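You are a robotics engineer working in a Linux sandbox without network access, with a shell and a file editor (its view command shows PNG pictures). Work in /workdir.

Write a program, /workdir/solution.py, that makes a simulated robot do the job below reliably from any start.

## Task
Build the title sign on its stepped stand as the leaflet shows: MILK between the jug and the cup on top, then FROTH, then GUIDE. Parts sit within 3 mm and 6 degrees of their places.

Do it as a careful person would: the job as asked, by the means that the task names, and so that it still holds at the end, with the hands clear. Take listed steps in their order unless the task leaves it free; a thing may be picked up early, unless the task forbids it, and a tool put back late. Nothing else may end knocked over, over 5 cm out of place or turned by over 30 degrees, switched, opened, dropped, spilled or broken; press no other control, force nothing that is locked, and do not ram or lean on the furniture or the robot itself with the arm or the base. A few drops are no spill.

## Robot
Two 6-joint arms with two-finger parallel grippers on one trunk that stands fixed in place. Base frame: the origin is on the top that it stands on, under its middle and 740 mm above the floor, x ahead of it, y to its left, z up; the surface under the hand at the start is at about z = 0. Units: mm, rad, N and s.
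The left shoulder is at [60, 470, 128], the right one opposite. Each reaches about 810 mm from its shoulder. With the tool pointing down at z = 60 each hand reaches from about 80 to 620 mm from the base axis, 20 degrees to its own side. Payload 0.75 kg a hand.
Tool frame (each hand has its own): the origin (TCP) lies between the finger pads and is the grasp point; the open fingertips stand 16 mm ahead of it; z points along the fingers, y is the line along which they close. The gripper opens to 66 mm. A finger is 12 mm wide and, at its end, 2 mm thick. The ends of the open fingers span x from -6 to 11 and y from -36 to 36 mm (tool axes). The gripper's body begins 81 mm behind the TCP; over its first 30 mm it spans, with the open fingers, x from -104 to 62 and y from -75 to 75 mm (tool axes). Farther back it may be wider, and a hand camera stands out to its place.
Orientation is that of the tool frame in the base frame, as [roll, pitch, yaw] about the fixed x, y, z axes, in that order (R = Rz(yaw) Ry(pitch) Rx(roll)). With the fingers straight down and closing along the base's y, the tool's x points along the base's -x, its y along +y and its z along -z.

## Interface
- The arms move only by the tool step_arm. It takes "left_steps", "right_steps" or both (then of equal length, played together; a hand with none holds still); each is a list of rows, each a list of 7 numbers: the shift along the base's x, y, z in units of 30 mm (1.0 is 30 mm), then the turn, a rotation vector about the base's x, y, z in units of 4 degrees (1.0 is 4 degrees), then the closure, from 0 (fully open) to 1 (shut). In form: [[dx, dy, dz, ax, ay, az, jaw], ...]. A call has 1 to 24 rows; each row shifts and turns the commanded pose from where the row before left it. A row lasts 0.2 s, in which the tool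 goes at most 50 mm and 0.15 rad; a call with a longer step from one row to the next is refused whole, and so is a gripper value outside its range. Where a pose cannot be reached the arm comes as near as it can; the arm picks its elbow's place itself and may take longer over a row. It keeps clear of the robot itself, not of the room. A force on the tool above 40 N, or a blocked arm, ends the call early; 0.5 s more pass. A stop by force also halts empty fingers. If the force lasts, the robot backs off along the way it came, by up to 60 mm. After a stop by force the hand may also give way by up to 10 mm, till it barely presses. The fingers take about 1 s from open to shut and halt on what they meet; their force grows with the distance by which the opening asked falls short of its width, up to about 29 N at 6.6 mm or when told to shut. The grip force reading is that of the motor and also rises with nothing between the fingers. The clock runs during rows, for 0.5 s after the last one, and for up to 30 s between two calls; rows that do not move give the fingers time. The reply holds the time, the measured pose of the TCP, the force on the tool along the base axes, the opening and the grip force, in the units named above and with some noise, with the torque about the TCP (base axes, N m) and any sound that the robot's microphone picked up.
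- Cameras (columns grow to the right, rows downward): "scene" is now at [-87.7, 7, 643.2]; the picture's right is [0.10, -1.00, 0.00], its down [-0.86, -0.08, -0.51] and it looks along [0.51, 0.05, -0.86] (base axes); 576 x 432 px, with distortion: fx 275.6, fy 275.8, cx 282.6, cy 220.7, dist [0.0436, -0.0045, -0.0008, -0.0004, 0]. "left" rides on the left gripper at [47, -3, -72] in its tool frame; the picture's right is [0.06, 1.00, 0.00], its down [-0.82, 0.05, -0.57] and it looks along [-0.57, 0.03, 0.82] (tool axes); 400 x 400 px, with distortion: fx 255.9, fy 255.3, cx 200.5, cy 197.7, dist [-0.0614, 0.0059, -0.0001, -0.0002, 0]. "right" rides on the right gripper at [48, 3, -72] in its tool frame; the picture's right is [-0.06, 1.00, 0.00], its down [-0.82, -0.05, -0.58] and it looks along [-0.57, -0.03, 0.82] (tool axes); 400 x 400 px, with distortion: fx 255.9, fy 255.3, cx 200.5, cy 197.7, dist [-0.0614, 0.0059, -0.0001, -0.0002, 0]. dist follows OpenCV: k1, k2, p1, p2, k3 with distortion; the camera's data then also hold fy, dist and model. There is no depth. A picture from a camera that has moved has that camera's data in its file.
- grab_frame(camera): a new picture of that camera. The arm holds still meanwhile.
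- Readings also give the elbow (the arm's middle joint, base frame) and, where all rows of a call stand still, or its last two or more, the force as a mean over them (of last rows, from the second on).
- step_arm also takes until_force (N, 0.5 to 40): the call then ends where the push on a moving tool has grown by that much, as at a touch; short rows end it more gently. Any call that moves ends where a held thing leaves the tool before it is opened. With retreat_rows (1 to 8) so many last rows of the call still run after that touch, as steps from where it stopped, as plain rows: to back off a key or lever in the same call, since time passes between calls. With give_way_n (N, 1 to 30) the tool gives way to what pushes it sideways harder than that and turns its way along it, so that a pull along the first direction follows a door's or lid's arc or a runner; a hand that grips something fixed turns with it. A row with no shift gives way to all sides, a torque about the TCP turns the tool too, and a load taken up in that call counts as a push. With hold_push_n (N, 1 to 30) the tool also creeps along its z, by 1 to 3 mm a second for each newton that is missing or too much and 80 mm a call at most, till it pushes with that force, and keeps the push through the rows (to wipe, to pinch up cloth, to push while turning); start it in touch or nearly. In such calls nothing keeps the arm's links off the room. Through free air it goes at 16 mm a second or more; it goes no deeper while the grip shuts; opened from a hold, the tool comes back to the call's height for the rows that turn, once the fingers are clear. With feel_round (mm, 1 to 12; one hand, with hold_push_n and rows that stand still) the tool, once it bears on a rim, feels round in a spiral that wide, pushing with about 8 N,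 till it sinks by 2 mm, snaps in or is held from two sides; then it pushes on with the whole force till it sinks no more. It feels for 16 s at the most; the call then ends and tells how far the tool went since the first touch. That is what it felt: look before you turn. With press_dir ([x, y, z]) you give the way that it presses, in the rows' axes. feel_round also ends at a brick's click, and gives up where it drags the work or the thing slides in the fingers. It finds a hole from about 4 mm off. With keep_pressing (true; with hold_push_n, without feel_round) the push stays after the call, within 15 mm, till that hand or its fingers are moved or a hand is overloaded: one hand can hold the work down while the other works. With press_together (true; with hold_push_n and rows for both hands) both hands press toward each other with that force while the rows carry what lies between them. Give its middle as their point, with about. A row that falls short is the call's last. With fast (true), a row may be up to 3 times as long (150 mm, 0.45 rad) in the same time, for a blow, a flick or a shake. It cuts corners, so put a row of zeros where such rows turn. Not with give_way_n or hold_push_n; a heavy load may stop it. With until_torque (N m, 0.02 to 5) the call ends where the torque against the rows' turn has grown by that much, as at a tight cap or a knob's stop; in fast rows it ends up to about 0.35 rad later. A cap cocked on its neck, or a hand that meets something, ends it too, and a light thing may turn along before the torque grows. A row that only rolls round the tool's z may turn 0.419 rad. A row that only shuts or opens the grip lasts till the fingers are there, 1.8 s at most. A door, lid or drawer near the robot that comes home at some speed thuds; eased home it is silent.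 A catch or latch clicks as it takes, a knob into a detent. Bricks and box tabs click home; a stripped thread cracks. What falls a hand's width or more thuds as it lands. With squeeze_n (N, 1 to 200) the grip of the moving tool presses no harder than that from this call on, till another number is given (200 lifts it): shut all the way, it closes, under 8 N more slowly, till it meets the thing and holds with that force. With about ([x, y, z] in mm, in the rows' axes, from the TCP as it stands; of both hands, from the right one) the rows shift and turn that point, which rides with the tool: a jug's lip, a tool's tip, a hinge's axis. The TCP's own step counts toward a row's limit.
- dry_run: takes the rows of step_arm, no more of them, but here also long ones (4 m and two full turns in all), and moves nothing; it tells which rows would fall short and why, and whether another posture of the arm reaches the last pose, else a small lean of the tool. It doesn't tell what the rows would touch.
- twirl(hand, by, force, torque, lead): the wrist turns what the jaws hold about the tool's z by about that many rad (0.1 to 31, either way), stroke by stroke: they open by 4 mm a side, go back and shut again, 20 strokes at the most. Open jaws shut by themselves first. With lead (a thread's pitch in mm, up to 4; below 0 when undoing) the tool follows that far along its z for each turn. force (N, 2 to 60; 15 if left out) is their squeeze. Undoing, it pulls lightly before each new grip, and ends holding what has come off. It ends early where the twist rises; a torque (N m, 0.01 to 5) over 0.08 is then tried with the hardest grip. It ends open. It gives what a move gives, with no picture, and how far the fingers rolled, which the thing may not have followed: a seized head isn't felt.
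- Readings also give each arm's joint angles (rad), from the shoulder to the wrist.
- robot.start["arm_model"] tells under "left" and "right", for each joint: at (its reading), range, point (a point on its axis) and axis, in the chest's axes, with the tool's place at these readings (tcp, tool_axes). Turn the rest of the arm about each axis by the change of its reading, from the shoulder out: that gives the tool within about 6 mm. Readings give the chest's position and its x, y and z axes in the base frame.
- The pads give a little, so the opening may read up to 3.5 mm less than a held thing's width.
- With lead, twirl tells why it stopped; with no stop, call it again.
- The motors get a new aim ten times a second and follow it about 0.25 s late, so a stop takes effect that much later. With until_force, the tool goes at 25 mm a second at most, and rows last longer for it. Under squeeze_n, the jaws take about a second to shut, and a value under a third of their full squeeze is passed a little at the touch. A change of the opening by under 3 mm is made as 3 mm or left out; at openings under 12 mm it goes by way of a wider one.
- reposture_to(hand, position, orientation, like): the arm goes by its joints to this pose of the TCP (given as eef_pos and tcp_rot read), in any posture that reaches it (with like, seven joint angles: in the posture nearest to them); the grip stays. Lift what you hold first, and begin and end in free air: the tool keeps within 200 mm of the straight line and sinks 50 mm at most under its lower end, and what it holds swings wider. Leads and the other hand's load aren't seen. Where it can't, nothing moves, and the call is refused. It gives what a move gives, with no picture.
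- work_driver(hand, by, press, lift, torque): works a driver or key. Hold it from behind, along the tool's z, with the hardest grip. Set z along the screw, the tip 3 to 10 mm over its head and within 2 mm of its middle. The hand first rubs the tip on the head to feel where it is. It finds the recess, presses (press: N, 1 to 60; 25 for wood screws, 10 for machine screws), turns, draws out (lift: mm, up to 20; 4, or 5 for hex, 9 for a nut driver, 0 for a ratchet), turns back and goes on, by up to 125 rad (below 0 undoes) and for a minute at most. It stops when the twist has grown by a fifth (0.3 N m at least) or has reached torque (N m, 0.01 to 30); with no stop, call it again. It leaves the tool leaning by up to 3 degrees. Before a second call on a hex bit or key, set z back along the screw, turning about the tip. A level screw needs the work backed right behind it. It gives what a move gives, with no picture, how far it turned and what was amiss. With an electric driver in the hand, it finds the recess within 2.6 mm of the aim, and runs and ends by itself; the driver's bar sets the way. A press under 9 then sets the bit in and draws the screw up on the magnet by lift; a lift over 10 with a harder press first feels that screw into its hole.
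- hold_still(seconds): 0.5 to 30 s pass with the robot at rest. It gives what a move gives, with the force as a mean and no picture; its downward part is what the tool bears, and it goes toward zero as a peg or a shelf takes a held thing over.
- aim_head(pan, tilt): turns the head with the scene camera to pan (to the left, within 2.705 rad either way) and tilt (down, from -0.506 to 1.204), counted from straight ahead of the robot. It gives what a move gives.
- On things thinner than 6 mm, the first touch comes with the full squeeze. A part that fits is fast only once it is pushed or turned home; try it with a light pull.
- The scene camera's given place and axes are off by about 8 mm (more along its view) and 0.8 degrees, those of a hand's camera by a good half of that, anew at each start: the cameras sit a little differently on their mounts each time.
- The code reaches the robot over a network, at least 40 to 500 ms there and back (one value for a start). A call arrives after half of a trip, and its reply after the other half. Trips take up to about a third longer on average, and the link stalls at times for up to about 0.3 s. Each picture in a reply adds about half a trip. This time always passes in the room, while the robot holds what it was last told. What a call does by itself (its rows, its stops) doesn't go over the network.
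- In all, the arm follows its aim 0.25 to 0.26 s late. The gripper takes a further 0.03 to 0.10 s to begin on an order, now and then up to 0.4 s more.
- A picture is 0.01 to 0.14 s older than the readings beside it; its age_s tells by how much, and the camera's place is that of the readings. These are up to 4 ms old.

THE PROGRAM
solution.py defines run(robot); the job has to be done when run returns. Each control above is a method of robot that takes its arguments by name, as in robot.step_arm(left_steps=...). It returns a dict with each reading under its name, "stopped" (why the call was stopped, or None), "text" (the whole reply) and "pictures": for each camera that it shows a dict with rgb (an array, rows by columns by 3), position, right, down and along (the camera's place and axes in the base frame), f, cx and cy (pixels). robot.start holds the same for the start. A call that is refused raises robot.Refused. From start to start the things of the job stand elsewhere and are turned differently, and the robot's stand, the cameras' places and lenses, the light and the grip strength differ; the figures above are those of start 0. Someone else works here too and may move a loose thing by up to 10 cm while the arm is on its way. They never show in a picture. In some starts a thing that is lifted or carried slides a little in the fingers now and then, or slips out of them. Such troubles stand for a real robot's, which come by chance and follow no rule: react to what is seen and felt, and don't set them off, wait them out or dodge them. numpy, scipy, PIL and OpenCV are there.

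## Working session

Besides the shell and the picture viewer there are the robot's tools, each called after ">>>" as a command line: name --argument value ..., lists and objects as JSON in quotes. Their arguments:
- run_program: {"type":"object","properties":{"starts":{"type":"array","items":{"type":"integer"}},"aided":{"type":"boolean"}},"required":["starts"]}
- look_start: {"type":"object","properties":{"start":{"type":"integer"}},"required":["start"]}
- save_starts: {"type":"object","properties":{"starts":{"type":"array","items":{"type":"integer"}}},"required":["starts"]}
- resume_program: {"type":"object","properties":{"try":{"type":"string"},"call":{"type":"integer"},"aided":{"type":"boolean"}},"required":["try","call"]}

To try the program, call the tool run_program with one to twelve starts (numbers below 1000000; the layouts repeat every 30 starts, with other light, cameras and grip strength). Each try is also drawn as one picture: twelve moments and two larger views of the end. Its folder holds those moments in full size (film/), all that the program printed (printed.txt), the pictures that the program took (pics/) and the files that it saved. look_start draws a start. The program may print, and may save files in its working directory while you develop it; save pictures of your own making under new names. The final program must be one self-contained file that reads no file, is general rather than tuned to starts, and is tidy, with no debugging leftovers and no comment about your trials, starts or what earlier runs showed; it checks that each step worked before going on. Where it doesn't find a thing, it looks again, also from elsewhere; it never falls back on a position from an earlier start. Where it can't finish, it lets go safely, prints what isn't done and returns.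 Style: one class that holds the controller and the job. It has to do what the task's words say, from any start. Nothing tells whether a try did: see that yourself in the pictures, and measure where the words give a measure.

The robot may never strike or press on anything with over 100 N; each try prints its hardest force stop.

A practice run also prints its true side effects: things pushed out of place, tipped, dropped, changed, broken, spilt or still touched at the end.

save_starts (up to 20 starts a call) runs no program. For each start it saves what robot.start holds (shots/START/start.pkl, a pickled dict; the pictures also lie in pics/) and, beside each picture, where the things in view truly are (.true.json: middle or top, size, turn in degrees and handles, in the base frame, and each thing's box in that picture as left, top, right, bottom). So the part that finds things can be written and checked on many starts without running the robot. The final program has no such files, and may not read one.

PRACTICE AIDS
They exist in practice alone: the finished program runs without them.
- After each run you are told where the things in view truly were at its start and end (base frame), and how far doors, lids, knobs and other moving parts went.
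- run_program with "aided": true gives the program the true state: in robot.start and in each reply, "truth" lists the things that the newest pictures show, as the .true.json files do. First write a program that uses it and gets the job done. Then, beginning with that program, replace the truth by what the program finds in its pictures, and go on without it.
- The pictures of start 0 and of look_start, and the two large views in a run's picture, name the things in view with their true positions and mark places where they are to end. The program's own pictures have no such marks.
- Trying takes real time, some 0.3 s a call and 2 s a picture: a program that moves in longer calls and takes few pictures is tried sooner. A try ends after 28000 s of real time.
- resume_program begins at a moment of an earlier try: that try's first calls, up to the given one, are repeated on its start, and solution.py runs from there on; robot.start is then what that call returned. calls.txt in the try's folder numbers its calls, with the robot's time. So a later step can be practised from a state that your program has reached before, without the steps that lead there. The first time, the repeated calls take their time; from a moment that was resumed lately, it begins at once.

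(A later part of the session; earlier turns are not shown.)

```bash
cd /workdir && wc -l src/*.py && cat build.sh && cat src/a_geometry.py src/b_shapes.py
```

```text
    96 src/a_geometry.py
   197 src/b_shapes.py
   317 src/c_vision.py
   229 src/d_find.py
   142 src/e_arm.py
   131 src/f_plan.py
   481 src/g_core.py
   219 src/h_survey.py
   145 src/i_plan.py
   213 src/j_handle.py
   123 src/k_job.py
  2293 total
#!/bin/bash
# core.py = the real program; solution.py = core + dev hooks + main ($1)
cd /workdir && cat src/[a-z]_*.py > core.py
if [ -n "$1" ]; then cat core.py devpart.py $1 > solution.py; fi
"""Builds the MILK / FROTH / GUIDE sign on its stepped stand.

The head camera gives a rough map of the table. The hand cameras refine it by
fitting the edges of known shapes, and the same fits calibrate the arms. Each
part is looked at before it is taken, in the hand, and after it is put down.

Lengths are in mm. A pose is a 4 x 4 matrix. A part's x runs to the reader's
right, its y away from the reader and its z up.
"""
from collections import Counter
from functools import lru_cache
from itertools import product
from types import SimpleNamespace as Record

import cv2
import numpy as np
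from numpy.linalg import inv, norm
from scipy.optimize import least_squares, linear_sum_assignment
from scipy.spatial.transform import Rotation

DEG = np.pi / 180
UP = np.array([0, 0, 1.0])


# ---------------------------------------------------------------- poses

def unit(v):
    return v / np.maximum(norm(v, axis=-1, keepdims=True), 1e-9)


def rot(vector):
    return cv2.Rodrigues(np.array(vector, float))[0]


def frame(place=(0, 0, 0), axes=None):
    pose = np.eye(4)
    pose[:3, 3] = place
    if axes is not None:
        pose[:3, :3] = axes
    return pose


def turn(x=0, y=0, z=0):
    """A pure turn by a rotation vector in degrees."""
    return frame(axes=rot((x * DEG, y * DEG, z * DEG)))


def shift(x=0, y=0, z=0):
    return frame((x, y, z))


def level(x, y, z, yaw):
    return shift(x, y, z) @ turn(z=yaw)


def heading(pose):
    return np.arctan2(pose[1, 0], pose[0, 0]) / DEG


def apply(pose, points):
    return np.asarray(points) @ pose[:3, :3].T + pose[:3, 3]


def nudge(pose, step):
    """Shifts a pose and turns it about its own origin, in the outer axes."""
    return frame(pose[:3, 3] + step[:3], rot(step[3:]) @ pose[:3, :3])


def gap(to, start):
    """The nudge that takes start to `to`."""
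    spin = Rotation.from_matrix(to[:3, :3] @ start[:3, :3].T).as_rotvec()
    return np.r_[to[:3, 3] - start[:3, 3], spin]


def apart(a, b):
    """Distance and angle (degrees) between two poses."""
    step = gap(a, b)
    return norm(step[:3]), norm(step[3:]) / DEG


def spread(pose, place, angle):
    """Covariance of a nudge, from deviations (mm, degrees) in the pose's axes."""
    axes = np.kron(np.eye(2), pose[:3, :3])
    sigma = np.r_[np.broadcast_to(place, 3), np.broadcast_to(angle, 3) * DEG]
    return axes * sigma ** 2 @ axes.T


def lattice(*axes):
    return np.stack(np.meshgrid(*axes, indexing='ij'), -1).reshape(-1, len(axes))


def steps(reach, step):
    count = int(round(reach / step))
    return np.arange(-count, count + 1) * float(step)


# ---------------------------------------------------------------- shapes

def rect(u, v, width, height):
    return [(u + a * width / 2, v + b * height / 2)
            for a, b in ((-1, -1), (1, -1), (1, 1), (-1, 1))]


def arc(u, v, a, b, start=0, end=360, count=16):
    t = np.linspace(start, end, count, endpoint=abs(end - start) < 360) * DEG
    return list(zip(u + a * np.cos(t), v + b * np.sin(t)))


def mirrored(half, middle=()):
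    return half + list(middle) + [(-x, z) for x, z in half[::-1]]


FOOT, TAB, THICK = 4, 11, 12
RAIL_HEIGHT, RACK_HEIGHT, PEG_X, SLOT_PITCH, RACK_PITCH = 16, 20, 128, 41, 46
STEP_SEATS = ((47, 106), (-5, 60), (-57, 14))
ROWS = (('jug', 'M', 'I', 'L', 'K', 'cup'), tuple('FROTH'), tuple('GUIDE'))
GLYPHS = {
    'D': [[(-15, 42), (-15, 0)] + arc(-2, 21, 17, 21, -90, 90, 11),
          [(-7, 34), (-7, 8)] + arc(-2, 21, 9, 13, -90, 90, 11)],
    'E': [[(-13, 42), (-13, 0), (14, 0), (14, 8), (-5, 8), (-5, 17), (10, 17),
           (10, 25), (-5, 25), (-5, 34), (14, 34), (14, 42)]],
    'F': [[(-13, 42), (-13, 0), (-5, 0), (-5, 17), (10, 17), (10, 25), (-5, 25),
           (-5, 34), (14, 34), (14, 42)]],
    'G': [arc(0, 21, 16.3, 21, 47, 316, 17)
          + [(16, 8), (16, 23), (1, 23), (1, 15), (7.4, 15)]
          + arc(0, 21, 8, 13.2, 320, 47, 15)],
    'H': [mirrored([(7, 17), (7, 0), (15, 0), (15, 42), (7, 42), (7, 25)])],
    'I': [mirrored([(9, 0), (9, 8), (4, 8), (4, 34), (9, 34), (9, 42)])],
    'K': [[(-15, 0), (-7, 0), (-7, 14.2), (-3.3, 17), (7.3, 0), (16.8, 0), (2.2, 24),
           (16.4, 42), (6.4, 42), (-7, 26.3), (-7, 42), (-15, 42)]],
    'L': [[(-13, 0), (14, 0), (14, 8), (-5, 8), (-5, 42), (-13, 42)]],
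    'M': [mirrored([(1.8, 8), (9, 24.5), (9, 0), (17, 0), (17, 42), (8, 42)], [(0, 24)])],
    'O': [arc(0, 21, 16.2, 21, count=24), arc(0, 21, 8, 13.2, count=20)],
    'R': [[(-15, 42), (-15, 0), (-7, 0), (-7, 16.4), (-2.3, 16.4), (6.5, 0), (15.8, 0),
           (6.5, 17.6)] + arc(1.1, 29.2, 13.2, 12.8, -50, 90, 8),
          [(-7, 34.1), (-7, 24.3)] + arc(1.1, 29.2, 4.9, 4.9, -90, 90, 8)],
    'T': [mirrored([(4, 0), (4, 34), (15, 34), (15, 42)])],
    'U': [[(-15, 42)] + arc(0, 14.7, 15, 14.7, 180, 360, 13) + [(15, 42), (7, 42)]
          + arc(0, 14.7, 7, 6.9, 360, 180, 9) + [(-7, 42)]],
    'jug': [[(-16, 0), (7, 0), (6.6, 10), (17, 15), (17, 36), (3, 36), (2.7, 40),
             (-4.8, 40), (-17.3, 42), (-12.3, 31)],
            [(4, 32), (12.8, 32), (12.9, 17.5), (5.5, 13.7)]],
    'cup': [[(-14, 0), (2, 0), (4, 2.5), (-0.4, 3.7), (3, 9.7), (8, 9.5), (12, 10.7),
             (15.8, 13.8), (16.8, 18), (15.8, 22.2), (12.5, 25.8), (8, 27), (5, 27),
             (5, 30), (-17, 30), (-16, 12), (-11.7, 3.7), (-16, 2.5)],
            [(4.6, 23), (8, 23), (11.6, 21.4), (12.7, 18), (11.4, 15), (8, 13.5),
             (4.1, 13.7)]],
}
SYMMETRIC = tuple('HIMOTU')
PAINTED = {'white': [kind for kind in GLYPHS if len(kind) == 1], 'orange': ['jug', 'cup']}
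INVENTORY = Counter(sum(ROWS, ()), stand=1, leaflet=1, rack=2, rail5=2, rail6=1)
PRISM_AXES = {'x': np.eye(3)[[1, 2, 0]], 'y': np.eye(3)[[0, 2, 1]], 'z': np.eye(3)}


def prism(loops, axis, start, end, paint):
    """An outline with holes, drawn out along an axis."""
    rings = []
    for number, loop in enumerate(loops):
        a = np.array(loop, float)
        b = np.roll(a, -1, 0)
        anticlockwise = np.sum(a[:, 0] * b[:, 1] - a[:, 1] * b[:, 0]) > 0
        rings.append(a if anticlockwise == (number == 0) else a[::-1])
    a = np.vstack(rings)
    return Record(rings=rings, a=a, b=np.vstack([np.roll(r, -1, 0) for r in rings]),
                  axes=PRISM_AXES[axis], paint=paint,
                  low=np.r_[a.min(0), start], high=np.r_[a.max(0), end])


def inside(solid, points):
    """Which points of the prism's plane lie on its material."""
    a, b = solid.a, solid.b
    u, v = points[:, :1], points[:, 1:2]
    rise = np.where(b[:, 1] == a[:, 1], 1e-9, b[:, 1] - a[:, 1])
    crossing = a[:, 0] + (v - a[:, 1]) * (b[:, 0] - a[:, 0]) / rise
    return (((a[:, 1] > v) != (b[:, 1] > v)) & (u < crossing)).sum(1) % 2 == 1


SHARP, HOLLOW, ROUNDED = range(3)


def make_shape(prisms, spacing, boxes=None):
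    """Samples the edges of a set of prisms, and boxes them for clearance tests."""
    rows = []

    def add(solid, p, q, normal_a, normal_b, kind):
        length = norm(q - p)
        count = max(1, int(round(length / spacing - 0.01)))
        for t in (np.arange(count) + 0.5) / count:
            vectors = np.array([p + t * (q - p), (q - p) / length, normal_a, normal_b])
            rows.append(np.r_[(vectors @ solid.axes).ravel(), kind, length / count])

    for solid in prisms:
        start, end = solid.low[2], solid.high[2]
        for ring in solid.rings:
            way = unit(np.roll(ring, -1, 0) - ring)
            normal = np.c_[way[:, 1], -way[:, 0], np.zeros(len(way))]
            for i, (p, q) in enumerate(zip(ring, np.roll(ring, -1, 0))):
                for depth, facing in ((start, -1), (end, 1)):
                    add(solid, np.r_[p, depth], np.r_[q, depth], normal[i],
                        (0, 0, facing), SHARP)
                convex = way[i - 1, 0] * way[i, 1] > way[i - 1, 1] * way[i, 0]
                smooth = way[i - 1] @ way[i] > 0.85
                if convex or not smooth:
                    add(solid, np.r_[p, start], np.r_[p, end], normal[i - 1], normal[i],
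                        ROUNDED if smooth else SHARP if convex else HOLLOW)
    rows = np.array(rows)
    if boxes is None:
        boxes = [(solid.low @ solid.axes, solid.high @ solid.axes) for solid in prisms]
    boxes = np.array(boxes, float)
    low, high = boxes[:, 0].min(0), boxes[:, 1].max(0)
    return Record(prisms=prisms, points=rows[:, :3], ways=rows[:, 3:6],
                  normal_a=rows[:, 6:9], normal_b=rows[:, 9:12], kind=rows[:, 12],
                  span=rows[:, 13], boxes=boxes, low=low, high=high, middle=(low + high) / 2,
                  radius=norm(high - low) / 2)


def piece_shape(name):
    loops = [[(x, z + FOOT) for x, z in loop] for loop in GLYPHS[name]]
    half = THICK / 2
    return make_shape([prism(loops, 'y', -half, half, 'white' if len(name) == 1 else 'orange'),
                       prism([rect(0, 0, 34, THICK)], 'z', 0, FOOT, 'tan'),
                       prism([rect(0, 0, 18, 8)], 'z', -TAB, 0, 'tan')], 1.5)


def slot_x(index, count):
    return (index - (count - 1) / 2) * SLOT_PITCH


def rail_shape(count):
    holes = [rect(slot_x(i, count), 0, 19, 9) for i in range(count)]
    holes += [arc(x, 0, 4.7, 4.7) for x in (-PEG_X, PEG_X)]
    return make_shape([prism([rect(0, 0, 280, 27.8)] + holes, 'z', 0.3, RAIL_HEIGHT, 'tan')], 2.5)


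RACK_SEATS = [((i - 1.5) * RACK_PITCH, y) for y in (28, -28) for i in range(4)]


def rack_shape():
    holes = [rect(x, y, 20.6, 10.2) for x, y in RACK_SEATS]
    return make_shape([prism([rect(0, 0, 188, 92)] + holes, 'z', 2, RACK_HEIGHT, 'grey')], 3)


def stand_shape():
    side = [(-78, 2), (78, 2), (78, 106), (26, 106), (26, 60), (-26, 60), (-26, 14), (-78, 14)]
    prisms = [prism([side], 'x', -142, 142, 'brown')]
    boxes = [((-142, front, 0), (142, 78, top)) for front, top in ((26, 106), (-26, 60), (-78, 14))]
    for (y, z), x in product(STEP_SEATS, (-PEG_X, PEG_X)):
        prisms.append(prism([arc(x, y, 4, 4)], 'z', z, z + 11.5, 'tan'))
        boxes.append(((x - 4, y - 4, z), (x + 4, y + 4, z + 12)))
    return make_shape(prisms, 3, boxes)


def leaflet_shape():
    """The leaflet leaning back on its riser; the origin lies under its lower edge."""
    sheet = [(0, 106), (3, 106), (154, 365), (151, 366)]
    boxes = [((-221, -8, 0), (221, 210, 102))]
    backs = (0, 4, 8, 13, 18, 24, 32, 42, 55, 70, 90, 115, 151)
    boxes += [((-212, a, 100), (212, 190, 106 + 1.73 * b)) for a, b in zip(backs, backs[1:])]
    return make_shape([prism([sheet], 'x', -210, 210, 'paper'),
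                       prism([rect(0, 101, 440, 212)], 'z', 0, 100, 'green')], 5, boxes)


SHAPES = {name: piece_shape(name) for name in GLYPHS}
SHAPES.update(rail5=rail_shape(5), rail6=rail_shape(6), rack=rack_shape(), stand=stand_shape(),
              leaflet=leaflet_shape())


def make_thing(kind, pose, parent=None):
    """A thing on the map. It is carried along when its parent is moved."""
    return Record(kind=kind, shape=SHAPES[kind], pose=pose, parent=parent, state=None)


def obstacle(pose, *boxes):
    """Something to keep clear of, given as boxes."""
    boxes = np.array(boxes, float)
    return Record(kind='obstacle', pose=pose,
                  shape=Record(boxes=boxes, low=boxes[:, 0].min(0), high=boxes[:, 1].max(0)))


def ancestry(thing):
    while thing is not None:
        yield thing
        thing = thing.parent


def among(thing, things):
    return any(thing is other for other in things)


def middle(thing):
    return apply(thing.pose, thing.shape.middle)
```

```bash
cd /workdir && cat src/c_vision.py src/d_find.py
```

```text
# ---------------------------------------------------------------- cameras

def make_view(picture):
    axes = np.array([picture['right'], picture['down'], picture['along']]).T
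    rgb = np.ascontiguousarray(picture['rgb'])
    return Record(pose=frame(picture['position'], Rotation.from_matrix(axes).as_matrix()),
                  parent=None, rgb=rgb, image=rgb.astype(np.float32),
                  focal=np.array([picture['f'], picture['fy']]),
                  centre=np.array([picture['cx'], picture['cy']]),
                  lens=np.array(picture['dist'], float), size=np.array(rgb.shape[1::-1]),
                  mask=np.zeros(rgb.shape[:2], np.uint8), edge_maps=None)


def project(view, points, pose=None):
    """Pixels and depths of points."""
    local = apply(inv(view.pose if pose is None else pose), points)
    depth = np.maximum(local[..., 2], 1.0)
    x, y = local[..., 0] / depth, local[..., 1] / depth
    k1, k2, p1, p2 = view.lens[:4]
    r2 = np.minimum(x * x + y * y, 2.5)
    gain = 1 + r2 * (k1 + k2 * r2)
    u = x * gain + 2 * p1 * x * y + p2 * (r2 + 2 * np.minimum(x * x, 2.5))
    v = y * gain + 2 * p2 * x * y + p1 * (r2 + 2 * np.minimum(y * y, 2.5))
    return np.stack([u, v], -1) * view.focal + view.centre, local[..., 2]


def pixel_rates(view, points, normals):
    """How fast the points' images move along the normals as the points move."""
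    local = apply(inv(view.pose), points)
    x, y = local[:, 0] / local[:, 2], local[:, 1] / local[:, 2]
    r2 = x * x + y * y
    k1, k2 = view.lens[:2]
    gain, scaled = 1 + r2 * (k1 + k2 * r2), normals * view.focal
    radial = (scaled[:, 0] * x + scaled[:, 1] * y) * 2 * (k1 + 2 * k2 * r2)
    a, b = scaled[:, 0] * gain + radial * x, scaled[:, 1] * gain + radial * y
    return np.c_[a, b, -a * x - b * y] / local[:, 2:] @ view.pose[:3, :3].T


def on_plane(view, pixels, height):
    """Where the rays through pixels meet a level plane."""
    matrix = np.diag(np.r_[view.focal, 1])
    matrix[:2, 2] = view.centre
    flat = cv2.undistortPoints(np.array(pixels, float).reshape(-1, 1, 2), matrix, view.lens)
    rays = np.c_[flat[:, 0], np.ones(len(flat))] @ view.pose[:3, :3].T
    eye = view.pose[:3, 3]
    return eye + rays * ((height - eye[2]) / np.minimum(rays[:, 2:], -1e-3))


def in_sight(view, pixels, depths, margin=4):
    ok = (depths > 15) & ((pixels > margin) & (pixels < view.size - 1 - margin)).all(-1)
    return ok & (pick(view.mask, pixels) == 0)


def pick(image, pixels):
    """The image's values at the nearest pixels."""
    u = np.clip(pixels[..., 0] + 0.5, 0, image.shape[1] - 1).astype(int)
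    v = np.clip(pixels[..., 1] + 0.5, 0, image.shape[0] - 1).astype(int)
    return image[v, u]


def hidden(eye, points, things):
    """Which points lie behind any of the things."""
    out = np.zeros(len(points), bool)
    way = unit(points - eye)
    ends = points - 0.8 * way
    for thing in things:
        offset = middle(thing) - eye
        near = np.flatnonzero(offset @ offset - (way @ offset) ** 2 < thing.shape.radius ** 2)
        if not len(near):
            continue
        back = inv(thing.pose)
        own_eye, own_ends = apply(back, eye), apply(back, ends[near])
        for solid in thing.shape.prisms:
            start = solid.axes @ own_eye
            ray = own_ends @ solid.axes.T - start
            ray[np.abs(ray) < 1e-9] = 1e-9
            ta, tb = (solid.low + 0.02 - start) / ray, (solid.high - 0.02 - start) / ray
            enter = np.maximum(np.minimum(ta, tb).max(1), 0)
            leave = np.minimum(np.maximum(ta, tb).min(1), 1)
            i = np.flatnonzero((enter < leave) & ~out[near])
            if not len(i):
                continue
            p = start[:2] + enter[i, None] * ray[i, :2]
            r = (leave - enter)[i, None] * ray[i, :2]
            side = solid.b - solid.a
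            dx, dy = solid.a[:, 0] - p[:, :1], solid.a[:, 1] - p[:, 1:]
            cross = r[:, :1] * side[:, 1] - r[:, 1:] * side[:, 0]
            cross[np.abs(cross) < 1e-12] = 1e-12
            t = (dx * side[:, 1] - dy * side[:, 0]) / cross
            s = (dx * r[:, 1:] - dy * r[:, :1]) / cross
            out[near[i]] = ((t > 0) & (t < 1) & (s >= 0) & (s <= 1)).any(1) | inside(solid, p + r / 2)
    return out


def image_normals(view, points, ways):
    """Pixels of edge points, the edges' normals there and pixels per mm of edge."""
    pixels = project(view, points)[0]
    along = (project(view, points + 0.5 * ways)[0] - pixels) * 2
    return pixels, unit(along[:, ::-1] * (-1, 1)), norm(along, axis=1)


def visible_edges(view, things, blockers, spacing=3.0):
    """Points on the things' edges that the view should show, a few pixels apart."""
    eye, parts = view.pose[:3, 3], []
    for number, thing in enumerate(things):
        shape = thing.shape
        sight = unit(apply(inv(thing.pose), eye) - shape.points)
        a, b = (shape.normal_a * sight).sum(1), (shape.normal_b * sight).sum(1)
        faces = np.where(shape.kind == SHARP, np.maximum(a, b), np.minimum(a, b)) > 0.02
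        points = apply(thing.pose, shape.points)
        i = np.flatnonzero(np.where(shape.kind == ROUNDED, a * b < 0, faces)
                           & in_sight(view, *project(view, points)))
        pixels, normals, scale = image_normals(view, points[i], shape.ways[i] @ thing.pose[:3, :3].T)
        count = np.floor(np.cumsum(np.minimum(scale * shape.span[i] / spacing, 1)))
        keep = np.diff(count, prepend=0) > 0
        parts.append(np.c_[np.full(len(i), number), shape.points[i], points[i], pixels, normals,
                           (a * b < 0)[i]][keep])
    rows = np.vstack(parts)
    rows = rows[~hidden(eye, rows[:, 4:7], blockers)]
    return Record(owner=rows[:, 0].astype(int), local=rows[:, 1:4], points=rows[:, 4:7],
                  pixels=rows[:, 7:9], normals=rows[:, 9:11], outline=rows[:, 11] > 0)


def find_edges(view, pixels, normals, reach, keep=3):
    """Offsets and strengths of the strongest colour steps along each normal."""
    offsets = steps(reach + 1.5, 0.5)
    sideways = normals[:, ::-1] * (1, -1)
    spots = (pixels[:, None, None] + offsets[:, None, None] * normals[:, None, None]
             + steps(1, 1)[:, None] * sideways[:, None, None])
    spots = spots.reshape(len(pixels), -1, 2).astype(np.float32)
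    strip = cv2.remap(view.image, spots[..., 0], spots[..., 1], cv2.INTER_CUBIC,
                      borderMode=cv2.BORDER_REPLICATE).reshape(len(pixels), len(offsets), -1, 3).mean(2)
    slope = norm(strip[:, 4:] + strip[:, 3:-1] - strip[:, 1:-3] - strip[:, :-4], axis=2) / 3
    a, b, c = slope[:, :-2], slope[:, 1:-1], slope[:, 2:]
    peaks = np.where((b >= a) & (b > c), b, 0)
    places = offsets[3:-3] + np.clip(0.25 * (a - c) / np.minimum(a - 2 * b + c, -1e-6), -0.5, 0.5)
    best = np.argsort(-peaks, 1)[:, :keep]
    return np.take_along_axis(places, best, 1), np.take_along_axis(peaks, best, 1)


def edge_weights(misses, strengths, scale):
    """For each edge point, the weight and the miss of its best matching step."""
    quality = np.clip((strengths - 4) / 16, 0, 1) * np.sqrt(strengths / np.maximum(strengths[:, :1], 1))
    weights = quality / (1 + (misses / scale) ** 2) ** 2
    best = weights.argmax(1)[:, None]
    return np.take_along_axis(weights, best, 1)[:, 0], np.take_along_axis(misses, best, 1)[:, 0]


def agreement(view, things, blockers):
    """For each thing, how well its edges show (0 to 1) and how many points tell."""
    edges = visible_edges(view, things, blockers)
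    counts = np.bincount(edges.owner, minlength=len(things))
    if not counts.any():
        return np.zeros(len(things)), counts
    weights = edge_weights(*find_edges(view, edges.pixels, edges.normals, 2.5), 1.2)[0]
    return np.bincount(edges.owner, weights, len(things)) / np.maximum(counts, 1), counts


def fit(view, things, blockers, movers, covariance, reaches, start=None):
    """Nudges the movers (things, or the view) till the things' edges match the picture.

    Returns the nudges and their covariance; the prior is zero with `covariance`.
    """
    everyone = [view] + list(blockers) + [t for t in things if not among(t, blockers)]
    rest = {id(t): t.pose for t in everyone + list(movers)}
    column = {id(m): 6 * i for i, m in enumerate(movers)}

    def arrange(nudges):
        motions = {id(m): nudge(rest[id(m)], nudges[column[id(m)]:][:6]) @ inv(rest[id(m)])
                   for m in movers}
        for thing in everyone:
            thing.pose = rest[id(thing)]
            for link in ancestry(thing):
                if id(link) in motions:
                    thing.pose = motions[id(link)] @ thing.pose

    prior = normal = inv(covariance)
    nudges = np.zeros(len(prior)) if start is None else start.copy()
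    arrange(nudges)
    for reach in reaches:
        edges = visible_edges(view, things, blockers)
        if len(edges.owner) < 5:
            break
        offsets, strengths = find_edges(view, edges.pixels, edges.normals, reach)
        rates = pixel_rates(view, edges.points, edges.normals)
        slopes = np.zeros((len(rates), len(prior)))
        for number, thing in enumerate(things):
            own = edges.owner == number
            for link, sign in [(view, -1)] + [(link, 1) for link in ancestry(thing)]:
                if id(link) in column:
                    lever = np.cross(edges.points[own] - link.pose[:3, 3], rates[own])
                    slopes[own, column[id(link)]:column[id(link)] + 6] += sign * np.c_[rates[own], lever]
        change = np.zeros(len(prior))
        for round_ in range(6):
            scale = max(0.5, reach * 0.6 ** (round_ + 1))
            weights, misses = edge_weights(offsets - (slopes @ change)[:, None], strengths, scale)
            weighted = slopes.T * (weights / (2 * scale) ** 2)
            normal = prior + weighted @ slopes
            change += np.linalg.solve(normal, weighted @ misses - prior @ (nudges + change))
        nudges += change
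        arrange(nudges)
    return nudges, inv(normal)


def edge_maps(view):
    """How much each pixel looks like an edge, for eight directions of its normal."""
    if view.edge_maps is None:
        soft = cv2.GaussianBlur(np.sqrt(view.image + 8), (0, 0), 1.0)
        gx, gy = cv2.Sobel(soft, -1, 1, 0), cv2.Sobel(soft, -1, 0, 1)
        xx, xy, yy = (gx * gx).sum(2), (gx * gy).sum(2), (gy * gy).sum(2)
        maps = []
        for angle in np.arange(8) * np.pi / 8:
            c, s = np.cos(angle), np.sin(angle)
            across = np.sqrt(np.maximum(c * c * xx + 2 * c * s * xy + s * s * yy, 0))
            along = np.sqrt(np.maximum(s * s * xx - 2 * c * s * xy + c * c * yy, 0))
            strength = np.tanh(np.maximum(across - 1.5 * along - 0.5, 0) / 4).astype(np.float32)
            strength[view.mask > 0] = 0.15
            strength = cv2.GaussianBlur(strength, (0, 0), 1.5)
            strength[[0, -1]] = strength[:, [0, -1]] = 0.15
            maps.append(strength)
        view.edge_maps = np.stack(maps, -1)
    return view.edge_maps


def edge_support(view, pixels, normals):
    """Mean edge likeness of sets of pixels (sets by points by 2) with the given normals."""
    direction = np.round(np.arctan2(normals[:, 1], normals[:, 0]) / np.pi * 8).astype(int) % 8
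    u, v = np.moveaxis(np.clip(pixels + 0.5, 0, view.size - 1).astype(int), -1, 0)
    return edge_maps(view)[v, u, direction].mean(-1)


def camera_guesses(view, things, span, count=4):
    """Likely camera poses, when the picture may be up to `span` pixels off the map."""
    edges = visible_edges(view, things, things, 8)
    if len(edges.owner) < 10:
        return []
    distance = np.median(project(view, edges.points)[1])
    slides, found = lattice(steps(span, 2), steps(span, 2)), []
    for roll, zoom in product(steps(span / 6, 1.5), steps(span / 450, 0.04)):
        pose = view.pose @ shift(z=zoom * distance) @ turn(z=roll)
        pixels = project(view, edges.points, pose)[0]
        support = edge_support(view, pixels + slides[:, None], edges.normals @ rot((0, 0, roll * DEG))[:2, :2])
        du, dv = slides[support.argmax()] / view.focal / 1.1
        found.append((support.max(), pose @ frame(axes=rot((dv, -du, 0)))))
    return [pose for _, pose in sorted(found, key=lambda item: -item[0])[:count]]


def pose_guesses(view, things, blockers, poses, slides, count=4):
    """The likeliest of the poses of things[0], each with its best slide; the rest ride on it."""
    rest, found = [thing.pose for thing in things], []
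    for pose in poses:
        for thing, own in zip(things, rest):
            thing.pose = pose @ inv(rest[0]) @ own
        edges = visible_edges(view, things, things + list(blockers))
        i = np.arange(len(edges.owner))[::len(edges.owner) // 150 + 1]
        if len(i) >= 10:
            pixels = project(view, edges.points[i] + slides[:, None])[0]
            support = edge_support(view, pixels, edges.normals[i])
            found.append((support.max(), frame(slides[support.argmax()]) @ pose))
    for thing, own in zip(things, rest):
        thing.pose = own
    return [pose for _, pose in sorted(found, key=lambda item: -item[0])[:count]]


# Outline of one finger in the tool frame, with its inner tip at y = 0.
FINGER_LINES = (((-2.8, 0.25, 13), (-24, 6.14, -45), 16), ((0.75, -0.05, 16), (5.75, -0.02, 16), 5),
                ((8.88, 3.7, 12), (14.3, 15.35, -15), 12))
FINGER_TIP = np.array([(-1.75, 0, 16), (8.25, 0, 16), (8.3, 2.2, 16), (14.3, 15.4, -15),
                       (20, 21, -30), (28, 8, -48), (28, 26, -48), (30, 8, -58), (-27, 6.8, -52),
                       (-29, 7.5, -60), (-27, 26, -55), (-10, 20, -20)])
FINGER_ROOT = np.vstack([FINGER_TIP[5:11], lattice((-22, 25), (8, 60), (-72,))])


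def camera_mount(view, nominal, opening):
    """The camera's true pose in the tool frame, from the outline of the open fingers."""
    points, ways = [], []
    for side, (number, (start, end, count)) in product((1, -1), enumerate(FINGER_LINES)):
        line = (np.linspace(start, end, count) + (0, opening / 2, 0)) * (1, side, 1)
        points.append(line)
        ways.append(np.tile(unit(line[1] - line[0]) * (side if number else -side), (count, 1)))
    points, ways = np.vstack(points), np.vstack(ways)
    view.pose = nominal
    normals = image_normals(view, points, ways)[1]
    shade = cv2.GaussianBlur(np.log(view.image.mean(2) + 15), (0, 0), 1.5)
    slope = np.dstack([cv2.Sobel(shade, -1, 1, 0), cv2.Sobel(shade, -1, 0, 1)])
    slides = lattice(steps(14, 1), steps(10, 1), steps(20, 1.5))
    darkening = (pick(slope, project(view, points - slides[:, None])[0]) * normals).sum(-1)
    change = np.r_[slides[darkening.clip(-1, 1).mean(1).argmin()], 0, 0, 0]
    for reach in (4, 2, 2):
        view.pose = nudge(nominal, change)
        pixels, normals, _ = image_normals(view, points, ways)
        offsets, strengths = find_edges(view, pixels, normals, reach, 1)
        ok = (strengths[:, 0] > 10) & in_sight(view, pixels, 100)
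        found = (pixels + offsets * normals)[ok]

        def misses(step):
            seen = project(view, points[ok], nudge(nominal, step))[0]
            return np.r_[((seen - found) * normals[ok]).sum(1) / 0.3, step / (5, 5, 8, .01, .01, .01)]

        change = least_squares(misses, change, loss='soft_l1', x_scale='jac').x
    return nudge(nominal, change)


def mask_hull(view, points, pose=None):
    """Masks the part of the picture that the points' hull covers."""
    between = [points + (point - points) * share for point in points for share in (0.25, 0.5, 1)]
    pixels = project(view, np.vstack(between), pose)[0].clip(-3000, 3000)
    hull = cv2.convexHull(pixels.round().astype(np.int32))
    cv2.fillConvexPoly(view.mask, hull, 1)
    cv2.polylines(view.mask, [hull], True, 1, 6)


def mask_fingers(view, mount, opening):
    for side, part in product((1, -1), (FINGER_TIP, FINGER_ROOT)):
        mask_hull(view, (part + (0, opening / 2, 0)) * (1, side, 1), mount)


# ---------------------------------------------------------------- finding things

GRID_X, GRID_Y = np.arange(-160, 760, 4.0), np.arange(-800, 800, 4.0)
HEAD_AIMS = ((0, 1.05), (-0.6, 1.0), (0.6, 1.0))
# Paint, height and apparent size of the large things as the head sees them.
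FOOTPRINTS = {'stand': ('brown', 60, 284, 210), 'rack': ('pale', 25, 188, 115),
              'rail5': ('tan', 14, 280, 30), 'rail6': ('tan', 14, 280, 30)}
LEAST_MATCH = {'stand': 0.35, 'leaflet': 0.5, 'rail6': 0.6, 'rail5': 0.6, 'rack': 0.43}
# A loose piece stands on its tab or lies on either face.
RESTS = (shift(z=TAB), shift(z=THICK / 2) @ turn(x=-90), shift(z=THICK / 2) @ turn(x=90))
PIECE_CENTRE = np.array([0, 0, FOOT + 19.0])
LOOSE = spread(np.eye(4), (3, 3, 0.4), (0.5, 0.5, 5))
IN_RACK = (0.8, 0.7, 0.25), (0.4, 0.4, 2.5)
IN_SLOT = (0.4, 0.4, 0.25), (0.4, 0.4, 1.5)
ON_PEGS = (0.5, 0.5, 0.25), (0.3, 0.1, 0.2)


def paint_masks(view):
    """Sorts the pixels by colour, judged against the green of the table."""
    logs = np.log(cv2.GaussianBlur(view.image, (0, 0), 0.7) + 4)
    red, blue, light = logs[..., 0] - logs[..., 1], logs[..., 2] - logs[..., 1], logs[..., 1]
    lit, table = (light > 4) & (view.mask == 0), np.array([-0.14, -0.14, 5.0])
    for _ in range(5):
        near = lit & (np.hypot(red - table[0], blue - table[1]) < 0.08)
        if near.sum() > 500:
            table = np.array([np.median(part[near]) for part in (red, blue, light)])
    red, blue, light = red - table[0], blue - table[1], light - table[2]
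    masks = {'green': (red < 0.09) & (red > -0.17) & (np.abs(blue) < 0.1) & (light > -0.8),
             'blue': (red < -0.05) & (red > -0.45) & (blue > 0.25) & (light > -0.8),
             'pale': (red > 0.075) & (red < 0.25) & (np.abs(blue) < 0.14) & (light > -0.75),
             'tan': (red > 0.25) & (red < 0.52) & (blue < -0.13) & (light > -0.6),
             'brown': (red > 0.25) & (red < 0.6) & (light < -0.55),
             'orange': (red > 0.56) & (blue < -0.36) & (light > -1.3)}
    masks['white'] = masks['pale'] & (light > -0.4)
    for paint, halo in (('orange', 7), ('tan', 5)):
        masks['white'] &= cv2.dilate(masks[paint].astype(np.uint8), np.ones((halo, halo))) == 0
    return {paint: mask & (view.mask == 0) for paint, mask in masks.items()}


def silhouettes(view, things, margin=1):
    """The pixels that the things' prisms cover, taken as boxes."""
    mask = np.zeros(view.mask.shape, np.uint8)
    for thing in things:
        for solid in thing.shape.prisms:
            if solid.paint == 'green':
                continue
            corners = lattice(*zip(solid.low, solid.high))
            if thing.kind == 'stand' and solid.paint == 'brown':
                corners = np.array([(u, v, w) for u, v in solid.a for w in (solid.low[2], solid.high[2])])
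            pixels, depths = project(view, apply(thing.pose, corners @ solid.axes))
            if (depths > 15).sum() > 2:
                hull = cv2.convexHull(pixels[depths > 15].clip(-3000, 3000).round().astype(np.int32))
                cv2.fillConvexPoly(mask, hull, 1)
    return cv2.dilate(mask, np.ones((2 * margin + 1,) * 2, np.uint8)) > 0


def footprint_matches(view, mask, height, length, width, count):
    """Level poses at which a rectangle of this size is best filled by the mask."""
    pixels, depths = project(view, lattice(GRID_X, GRID_Y, [height]))
    plan = (pick(mask, pixels) & in_sight(view, pixels, depths)).reshape(len(GRID_X), -1).astype(np.float32)
    offsets, yaws, fills = steps(np.hypot(length, width) / 2 + 16, 4), np.arange(-180, 0, 3), []
    for yaw in yaws:
        local = np.abs(apply(turn(z=-yaw), lattice(offsets, offsets, [0]))[:, :2])
        beyond = (local - (length / 2, width / 2)).max(1).reshape(len(offsets), -1)
        body, rim = beyond <= 0, (beyond > 4) & (beyond < 16)
        fills.append(cv2.filter2D(plan, -1, body / body.sum() - 0.6 * rim / rim.sum(),
                                  borderType=cv2.BORDER_CONSTANT))
    best, way, found = np.max(fills, 0), np.argmax(fills, 0), []
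    while len(found) < count and best.max() > 0.3:
        i, j = np.unravel_index(best.argmax(), best.shape)
        found.append(level(GRID_X[i], GRID_Y[j], 0, yaws[way[i, j]]))
        local = np.abs(apply(inv(found[-1]), lattice(GRID_X, GRID_Y, [0]))[:, :2])
        best[(local < (length * 0.7, width * 0.8)).all(1).reshape(best.shape)] = 0
    return found


def landing(start, end, things):
    """The place 25 mm short of where the line from start to end first meets a thing."""
    line = np.linspace(start, end, 150)[1:]
    return line[np.r_[hidden(start, line, things)[:-1], True].argmax()] - 25 * unit(end - start)


def sightings(view, things):
    """Each patch of a piece's colour that the things don't explain, the likeliest first."""
    masks, found, light = paint_masks(view), [], view.image.mean(2)
    for rack in [silhouettes(view, [thing], 2) for thing in things if thing.kind == 'rack']:
        if rack.any():
            masks['white'] &= ~rack | (light > 1.2 * np.percentile(light[rack], 60))
    plain = masks['green'] | silhouettes(view, [thing for thing in things if thing.kind in FOOTPRINTS])
    explained = silhouettes(view, [thing for thing in things if thing.kind not in FOOTPRINTS], 2)
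    for paint in PAINTED:
        joined = cv2.morphologyEx((masks[paint] & ~explained).astype(np.uint8), cv2.MORPH_CLOSE, np.ones((3, 3)))
        count, labels, stats, middles = cv2.connectedComponentsWithStats(joined)
        for i in np.flatnonzero(stats[1:, 4] > 3) + 1:
            place = landing(view.pose[:3, 3], on_plane(view, middles[i], 0)[0], things)
            scale = norm(place - view.pose[:3, 3]) / view.focal[0]
            area, extent = stats[i, 4] * scale ** 2, stats[i, 2:4].max() * scale
            if area < (60 if paint == 'orange' else 120) or extent > 95 or not within_reach(place):
                continue
            patch = (labels == i).astype(np.uint8)
            ring = cv2.dilate(patch, np.ones((11, 11))) > cv2.dilate(patch, np.ones((5, 5)))
            merit = plain[ring].mean() + min(area / 500, 1) + (paint == 'orange')
            found.append(Record(paint=paint, place=place, pixel=middles[i], merit=merit))
    return sorted(found, key=lambda sighting: -sighting.merit)


def within_reach(place):
    nearest = min(norm((place - shoulder(side))[:2]) for side in SIDES.values())
    return place[0] > -120 and abs(place[1]) < 680 and 115 < nearest < 720 and norm(place[:2]) > 65


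def clutter_heights(view, known):
    """For each cell of the table, how tall something unknown standing there could be."""
    masks = paint_masks(view)
    bare = (masks['green'] | masks['blue'] | known).astype(np.uint8)
    bare = cv2.morphologyEx(bare, cv2.MORPH_CLOSE, np.ones((6, 6)))
    cells = lattice(GRID_X, GRID_Y, [0])
    heights, covered = np.zeros(len(cells)), np.arange(len(cells))
    for height in range(0, 300, 10):
        pixels, depths = project(view, cells[covered] + (0, 0, height))
        covered = covered[(pick(bare, pixels) == 0) & in_sight(view, pixels, depths)]
        heights[covered] += 10
    return cv2.dilate(heights.reshape(len(GRID_X), -1), np.ones((5, 5)))


def cell_values(grid, points):
    return pick(grid, (points[:, 1::-1] - (GRID_Y[0], GRID_X[0])) / 4)


def best_fit(view, thing, blockers, guesses, doubt, reaches=(4, 2, 2)):
    """Fits one thing from each guess; returns the best evidence, score and pose."""
    best = -np.inf, 0.0, thing.pose
    for guess in guesses:
        thing.pose = guess
        fit(view, [thing], blockers + [thing], [thing], doubt, reaches)
        (score,), (count,) = agreement(view, [thing], blockers + [thing])
        if (score - 0.4) * count > best[0] and count > 5:
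            best = (score - 0.4) * count, score * count / (count + 5), thing.pose
    return best


def level_slides(reach, step):
    return lattice(steps(reach, step), steps(reach, step), [0])


@lru_cache(maxsize=None)
def all_rests(kind):
    """The usual rests of a piece, and those on the sides and the top of its outline."""
    points, rests = SHAPES[kind].points, list(RESTS)
    hull = cv2.approxPolyDP(cv2.convexHull(points[:, ::2].astype(np.float32)), 0.1, True)[:, 0]
    for ends in zip(hull, np.roll(hull, -1, 0)):
        way = unit(ends[1] - ends[0])
        first, last = (np.array(ends) - points[:, ::2].mean(0)) @ way
        if first < 2 and last > -2 and last - first > 6 and max(ends[0][1], ends[1][1]) > 1 - TAB:
            tilt = turn(y=np.arctan2(way[1], way[0]) / DEG)
            rests.append(shift(z=-apply(tilt, points)[:, 2].min()) @ tilt)
    return rests


def resting_guesses(view, thing, blockers, pixel):
    """Likely poses of a piece that rests on the table and shows at this pixel."""
    guesses = []
    for rest in all_rests(thing.kind):
        centre = apply(rest, PIECE_CENTRE)
        place = on_plane(view, pixel, centre[2])[0]
        poses = [frame(place) @ turn(z=yaw) @ frame(-centre) @ rest for yaw in range(0, 360, 10)]
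        thing.pose = poses[0]
        guesses += pose_guesses(view, [thing], blockers, poses, level_slides(22, 2), 3)
    return guesses


def tumbled_guesses(view, thing, others, place):
    """Likely poses of a piece that lies anyhow, near this place."""
    pieces = silhouettes(view, [other for other in others if other.kind in GLYPHS])
    spare = Record(**{**vars(view), 'mask': view.mask | pieces, 'edge_maps': None})
    sight, found = unit(place - view.pose[:3, 3]), []
    across = unit(np.cross(view.pose[:3, 1], sight))
    axes = frame(place, np.c_[across, np.cross(sight, across), sight])
    slides = level_slides(18, 1.8) @ axes[:3, :3].T
    pixel_slides = project(view, place + slides)[0] - project(view, place)[0]
    for tilt in range(8, 180, 15):
        for yaw in np.arange(0, 360, 15 / np.sin(tilt * DEG)):
            thing.pose = axes @ turn(x=tilt) @ turn(z=yaw) @ frame(-PIECE_CENTRE)
            edges, options = visible_edges(view, [thing], [thing], 4), []
            for roll in range(0, 360, 10) if len(edges.owner) > 10 else ():
                spin = axes @ turn(z=roll) @ inv(axes)
                support = edge_support(spare, project(view, apply(spin, edges.points))[0] + pixel_slides[:, None],
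                                       edges.normals @ rot((0, 0, -roll * DEG))[:2, :2])
                options.append(((support.max() - 0.12) * len(edges.owner) ** 0.5,
                                frame(slides[support.argmax()]) @ spin @ thing.pose))
            found += sorted(options, key=lambda item: -item[0])[:2]
    return [pose for _, pose in sorted(found, key=lambda item: -item[0])[:40]]


def free_doubt(view, pose):
    """What one picture leaves open about a piece that may lie anyhow."""
    sight = unit(pose[:3, 3] - view.pose[:3, 3])
    return spread(pose, 3, 8) + np.pad(np.outer(sight, sight) * 15 ** 2, (0, 3))


def fallen_rail(view, kind, things):
    """Fits a rail that lies at any height and slant; returns the evidence, score and pose."""
    rail, guesses = make_thing(kind, np.eye(4)), []
    mask = paint_masks(view)['tan'] & ~silhouettes(view, [thing for thing in things if is_rail(thing)])
    flats = [shift(z=height) @ flat for height in (30, 75, 120)
             for flat in footprint_matches(view, mask, height, 260, 24, 6) if flat[0, 3] > 0]
    for flat, roll in product(flats, range(-60, 91, 30)):
        hinge, poses = unit(np.cross(flat[:3, 0], (flat - view.pose)[:3, 3])), []
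        for slant, yaw in product(steps(32, 8), steps(3, 1.5)):
            along = rot(UP * yaw * DEG) @ rot(hinge * slant * DEG) @ flat[:3, 0]
            across = unit(np.cross(UP, along))
            poses.append(frame(flat[:3, 3], np.c_[along, across, np.cross(along, across)])
                         @ turn(x=roll) @ frame(-rail.shape.middle))
        slides = lattice(steps(39, 3), steps(15, 2.5), [0]) @ flat[:3, :3].T
        guesses += pose_guesses(view, [rail], [], poses, slides, 3)
    return best_fit(view, rail, things, guesses, spread(np.eye(4), 15, 8), (5, 3, 2, 2))


def cross_fit(views, thing, blockers, free):
    """Fits a piece that was found in the first view to all views; returns evidence and scores."""
    blockers, doubt = blockers + [thing], free_doubt(views[0], thing.pose) if free else LOOSE
    if free:
        slides = np.outer(steps(40, 1.5), unit(middle(thing) - views[0].pose[:3, 3]))
        thing.pose = (pose_guesses(views[-1], [thing], [], [thing.pose], slides) or [thing.pose])[0]
    for view in views[::-1] * 2:
        doubt = inv(inv(4 * fit(view, [thing], blockers, [thing], doubt, (4, 2, 2))[1]) + inv(doubt))
    scores, counts = np.array([agreement(view, [thing], blockers) for view in views])[..., 0].T
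    return (scores - 0.35) @ counts, scores * counts / (counts + 5)
```

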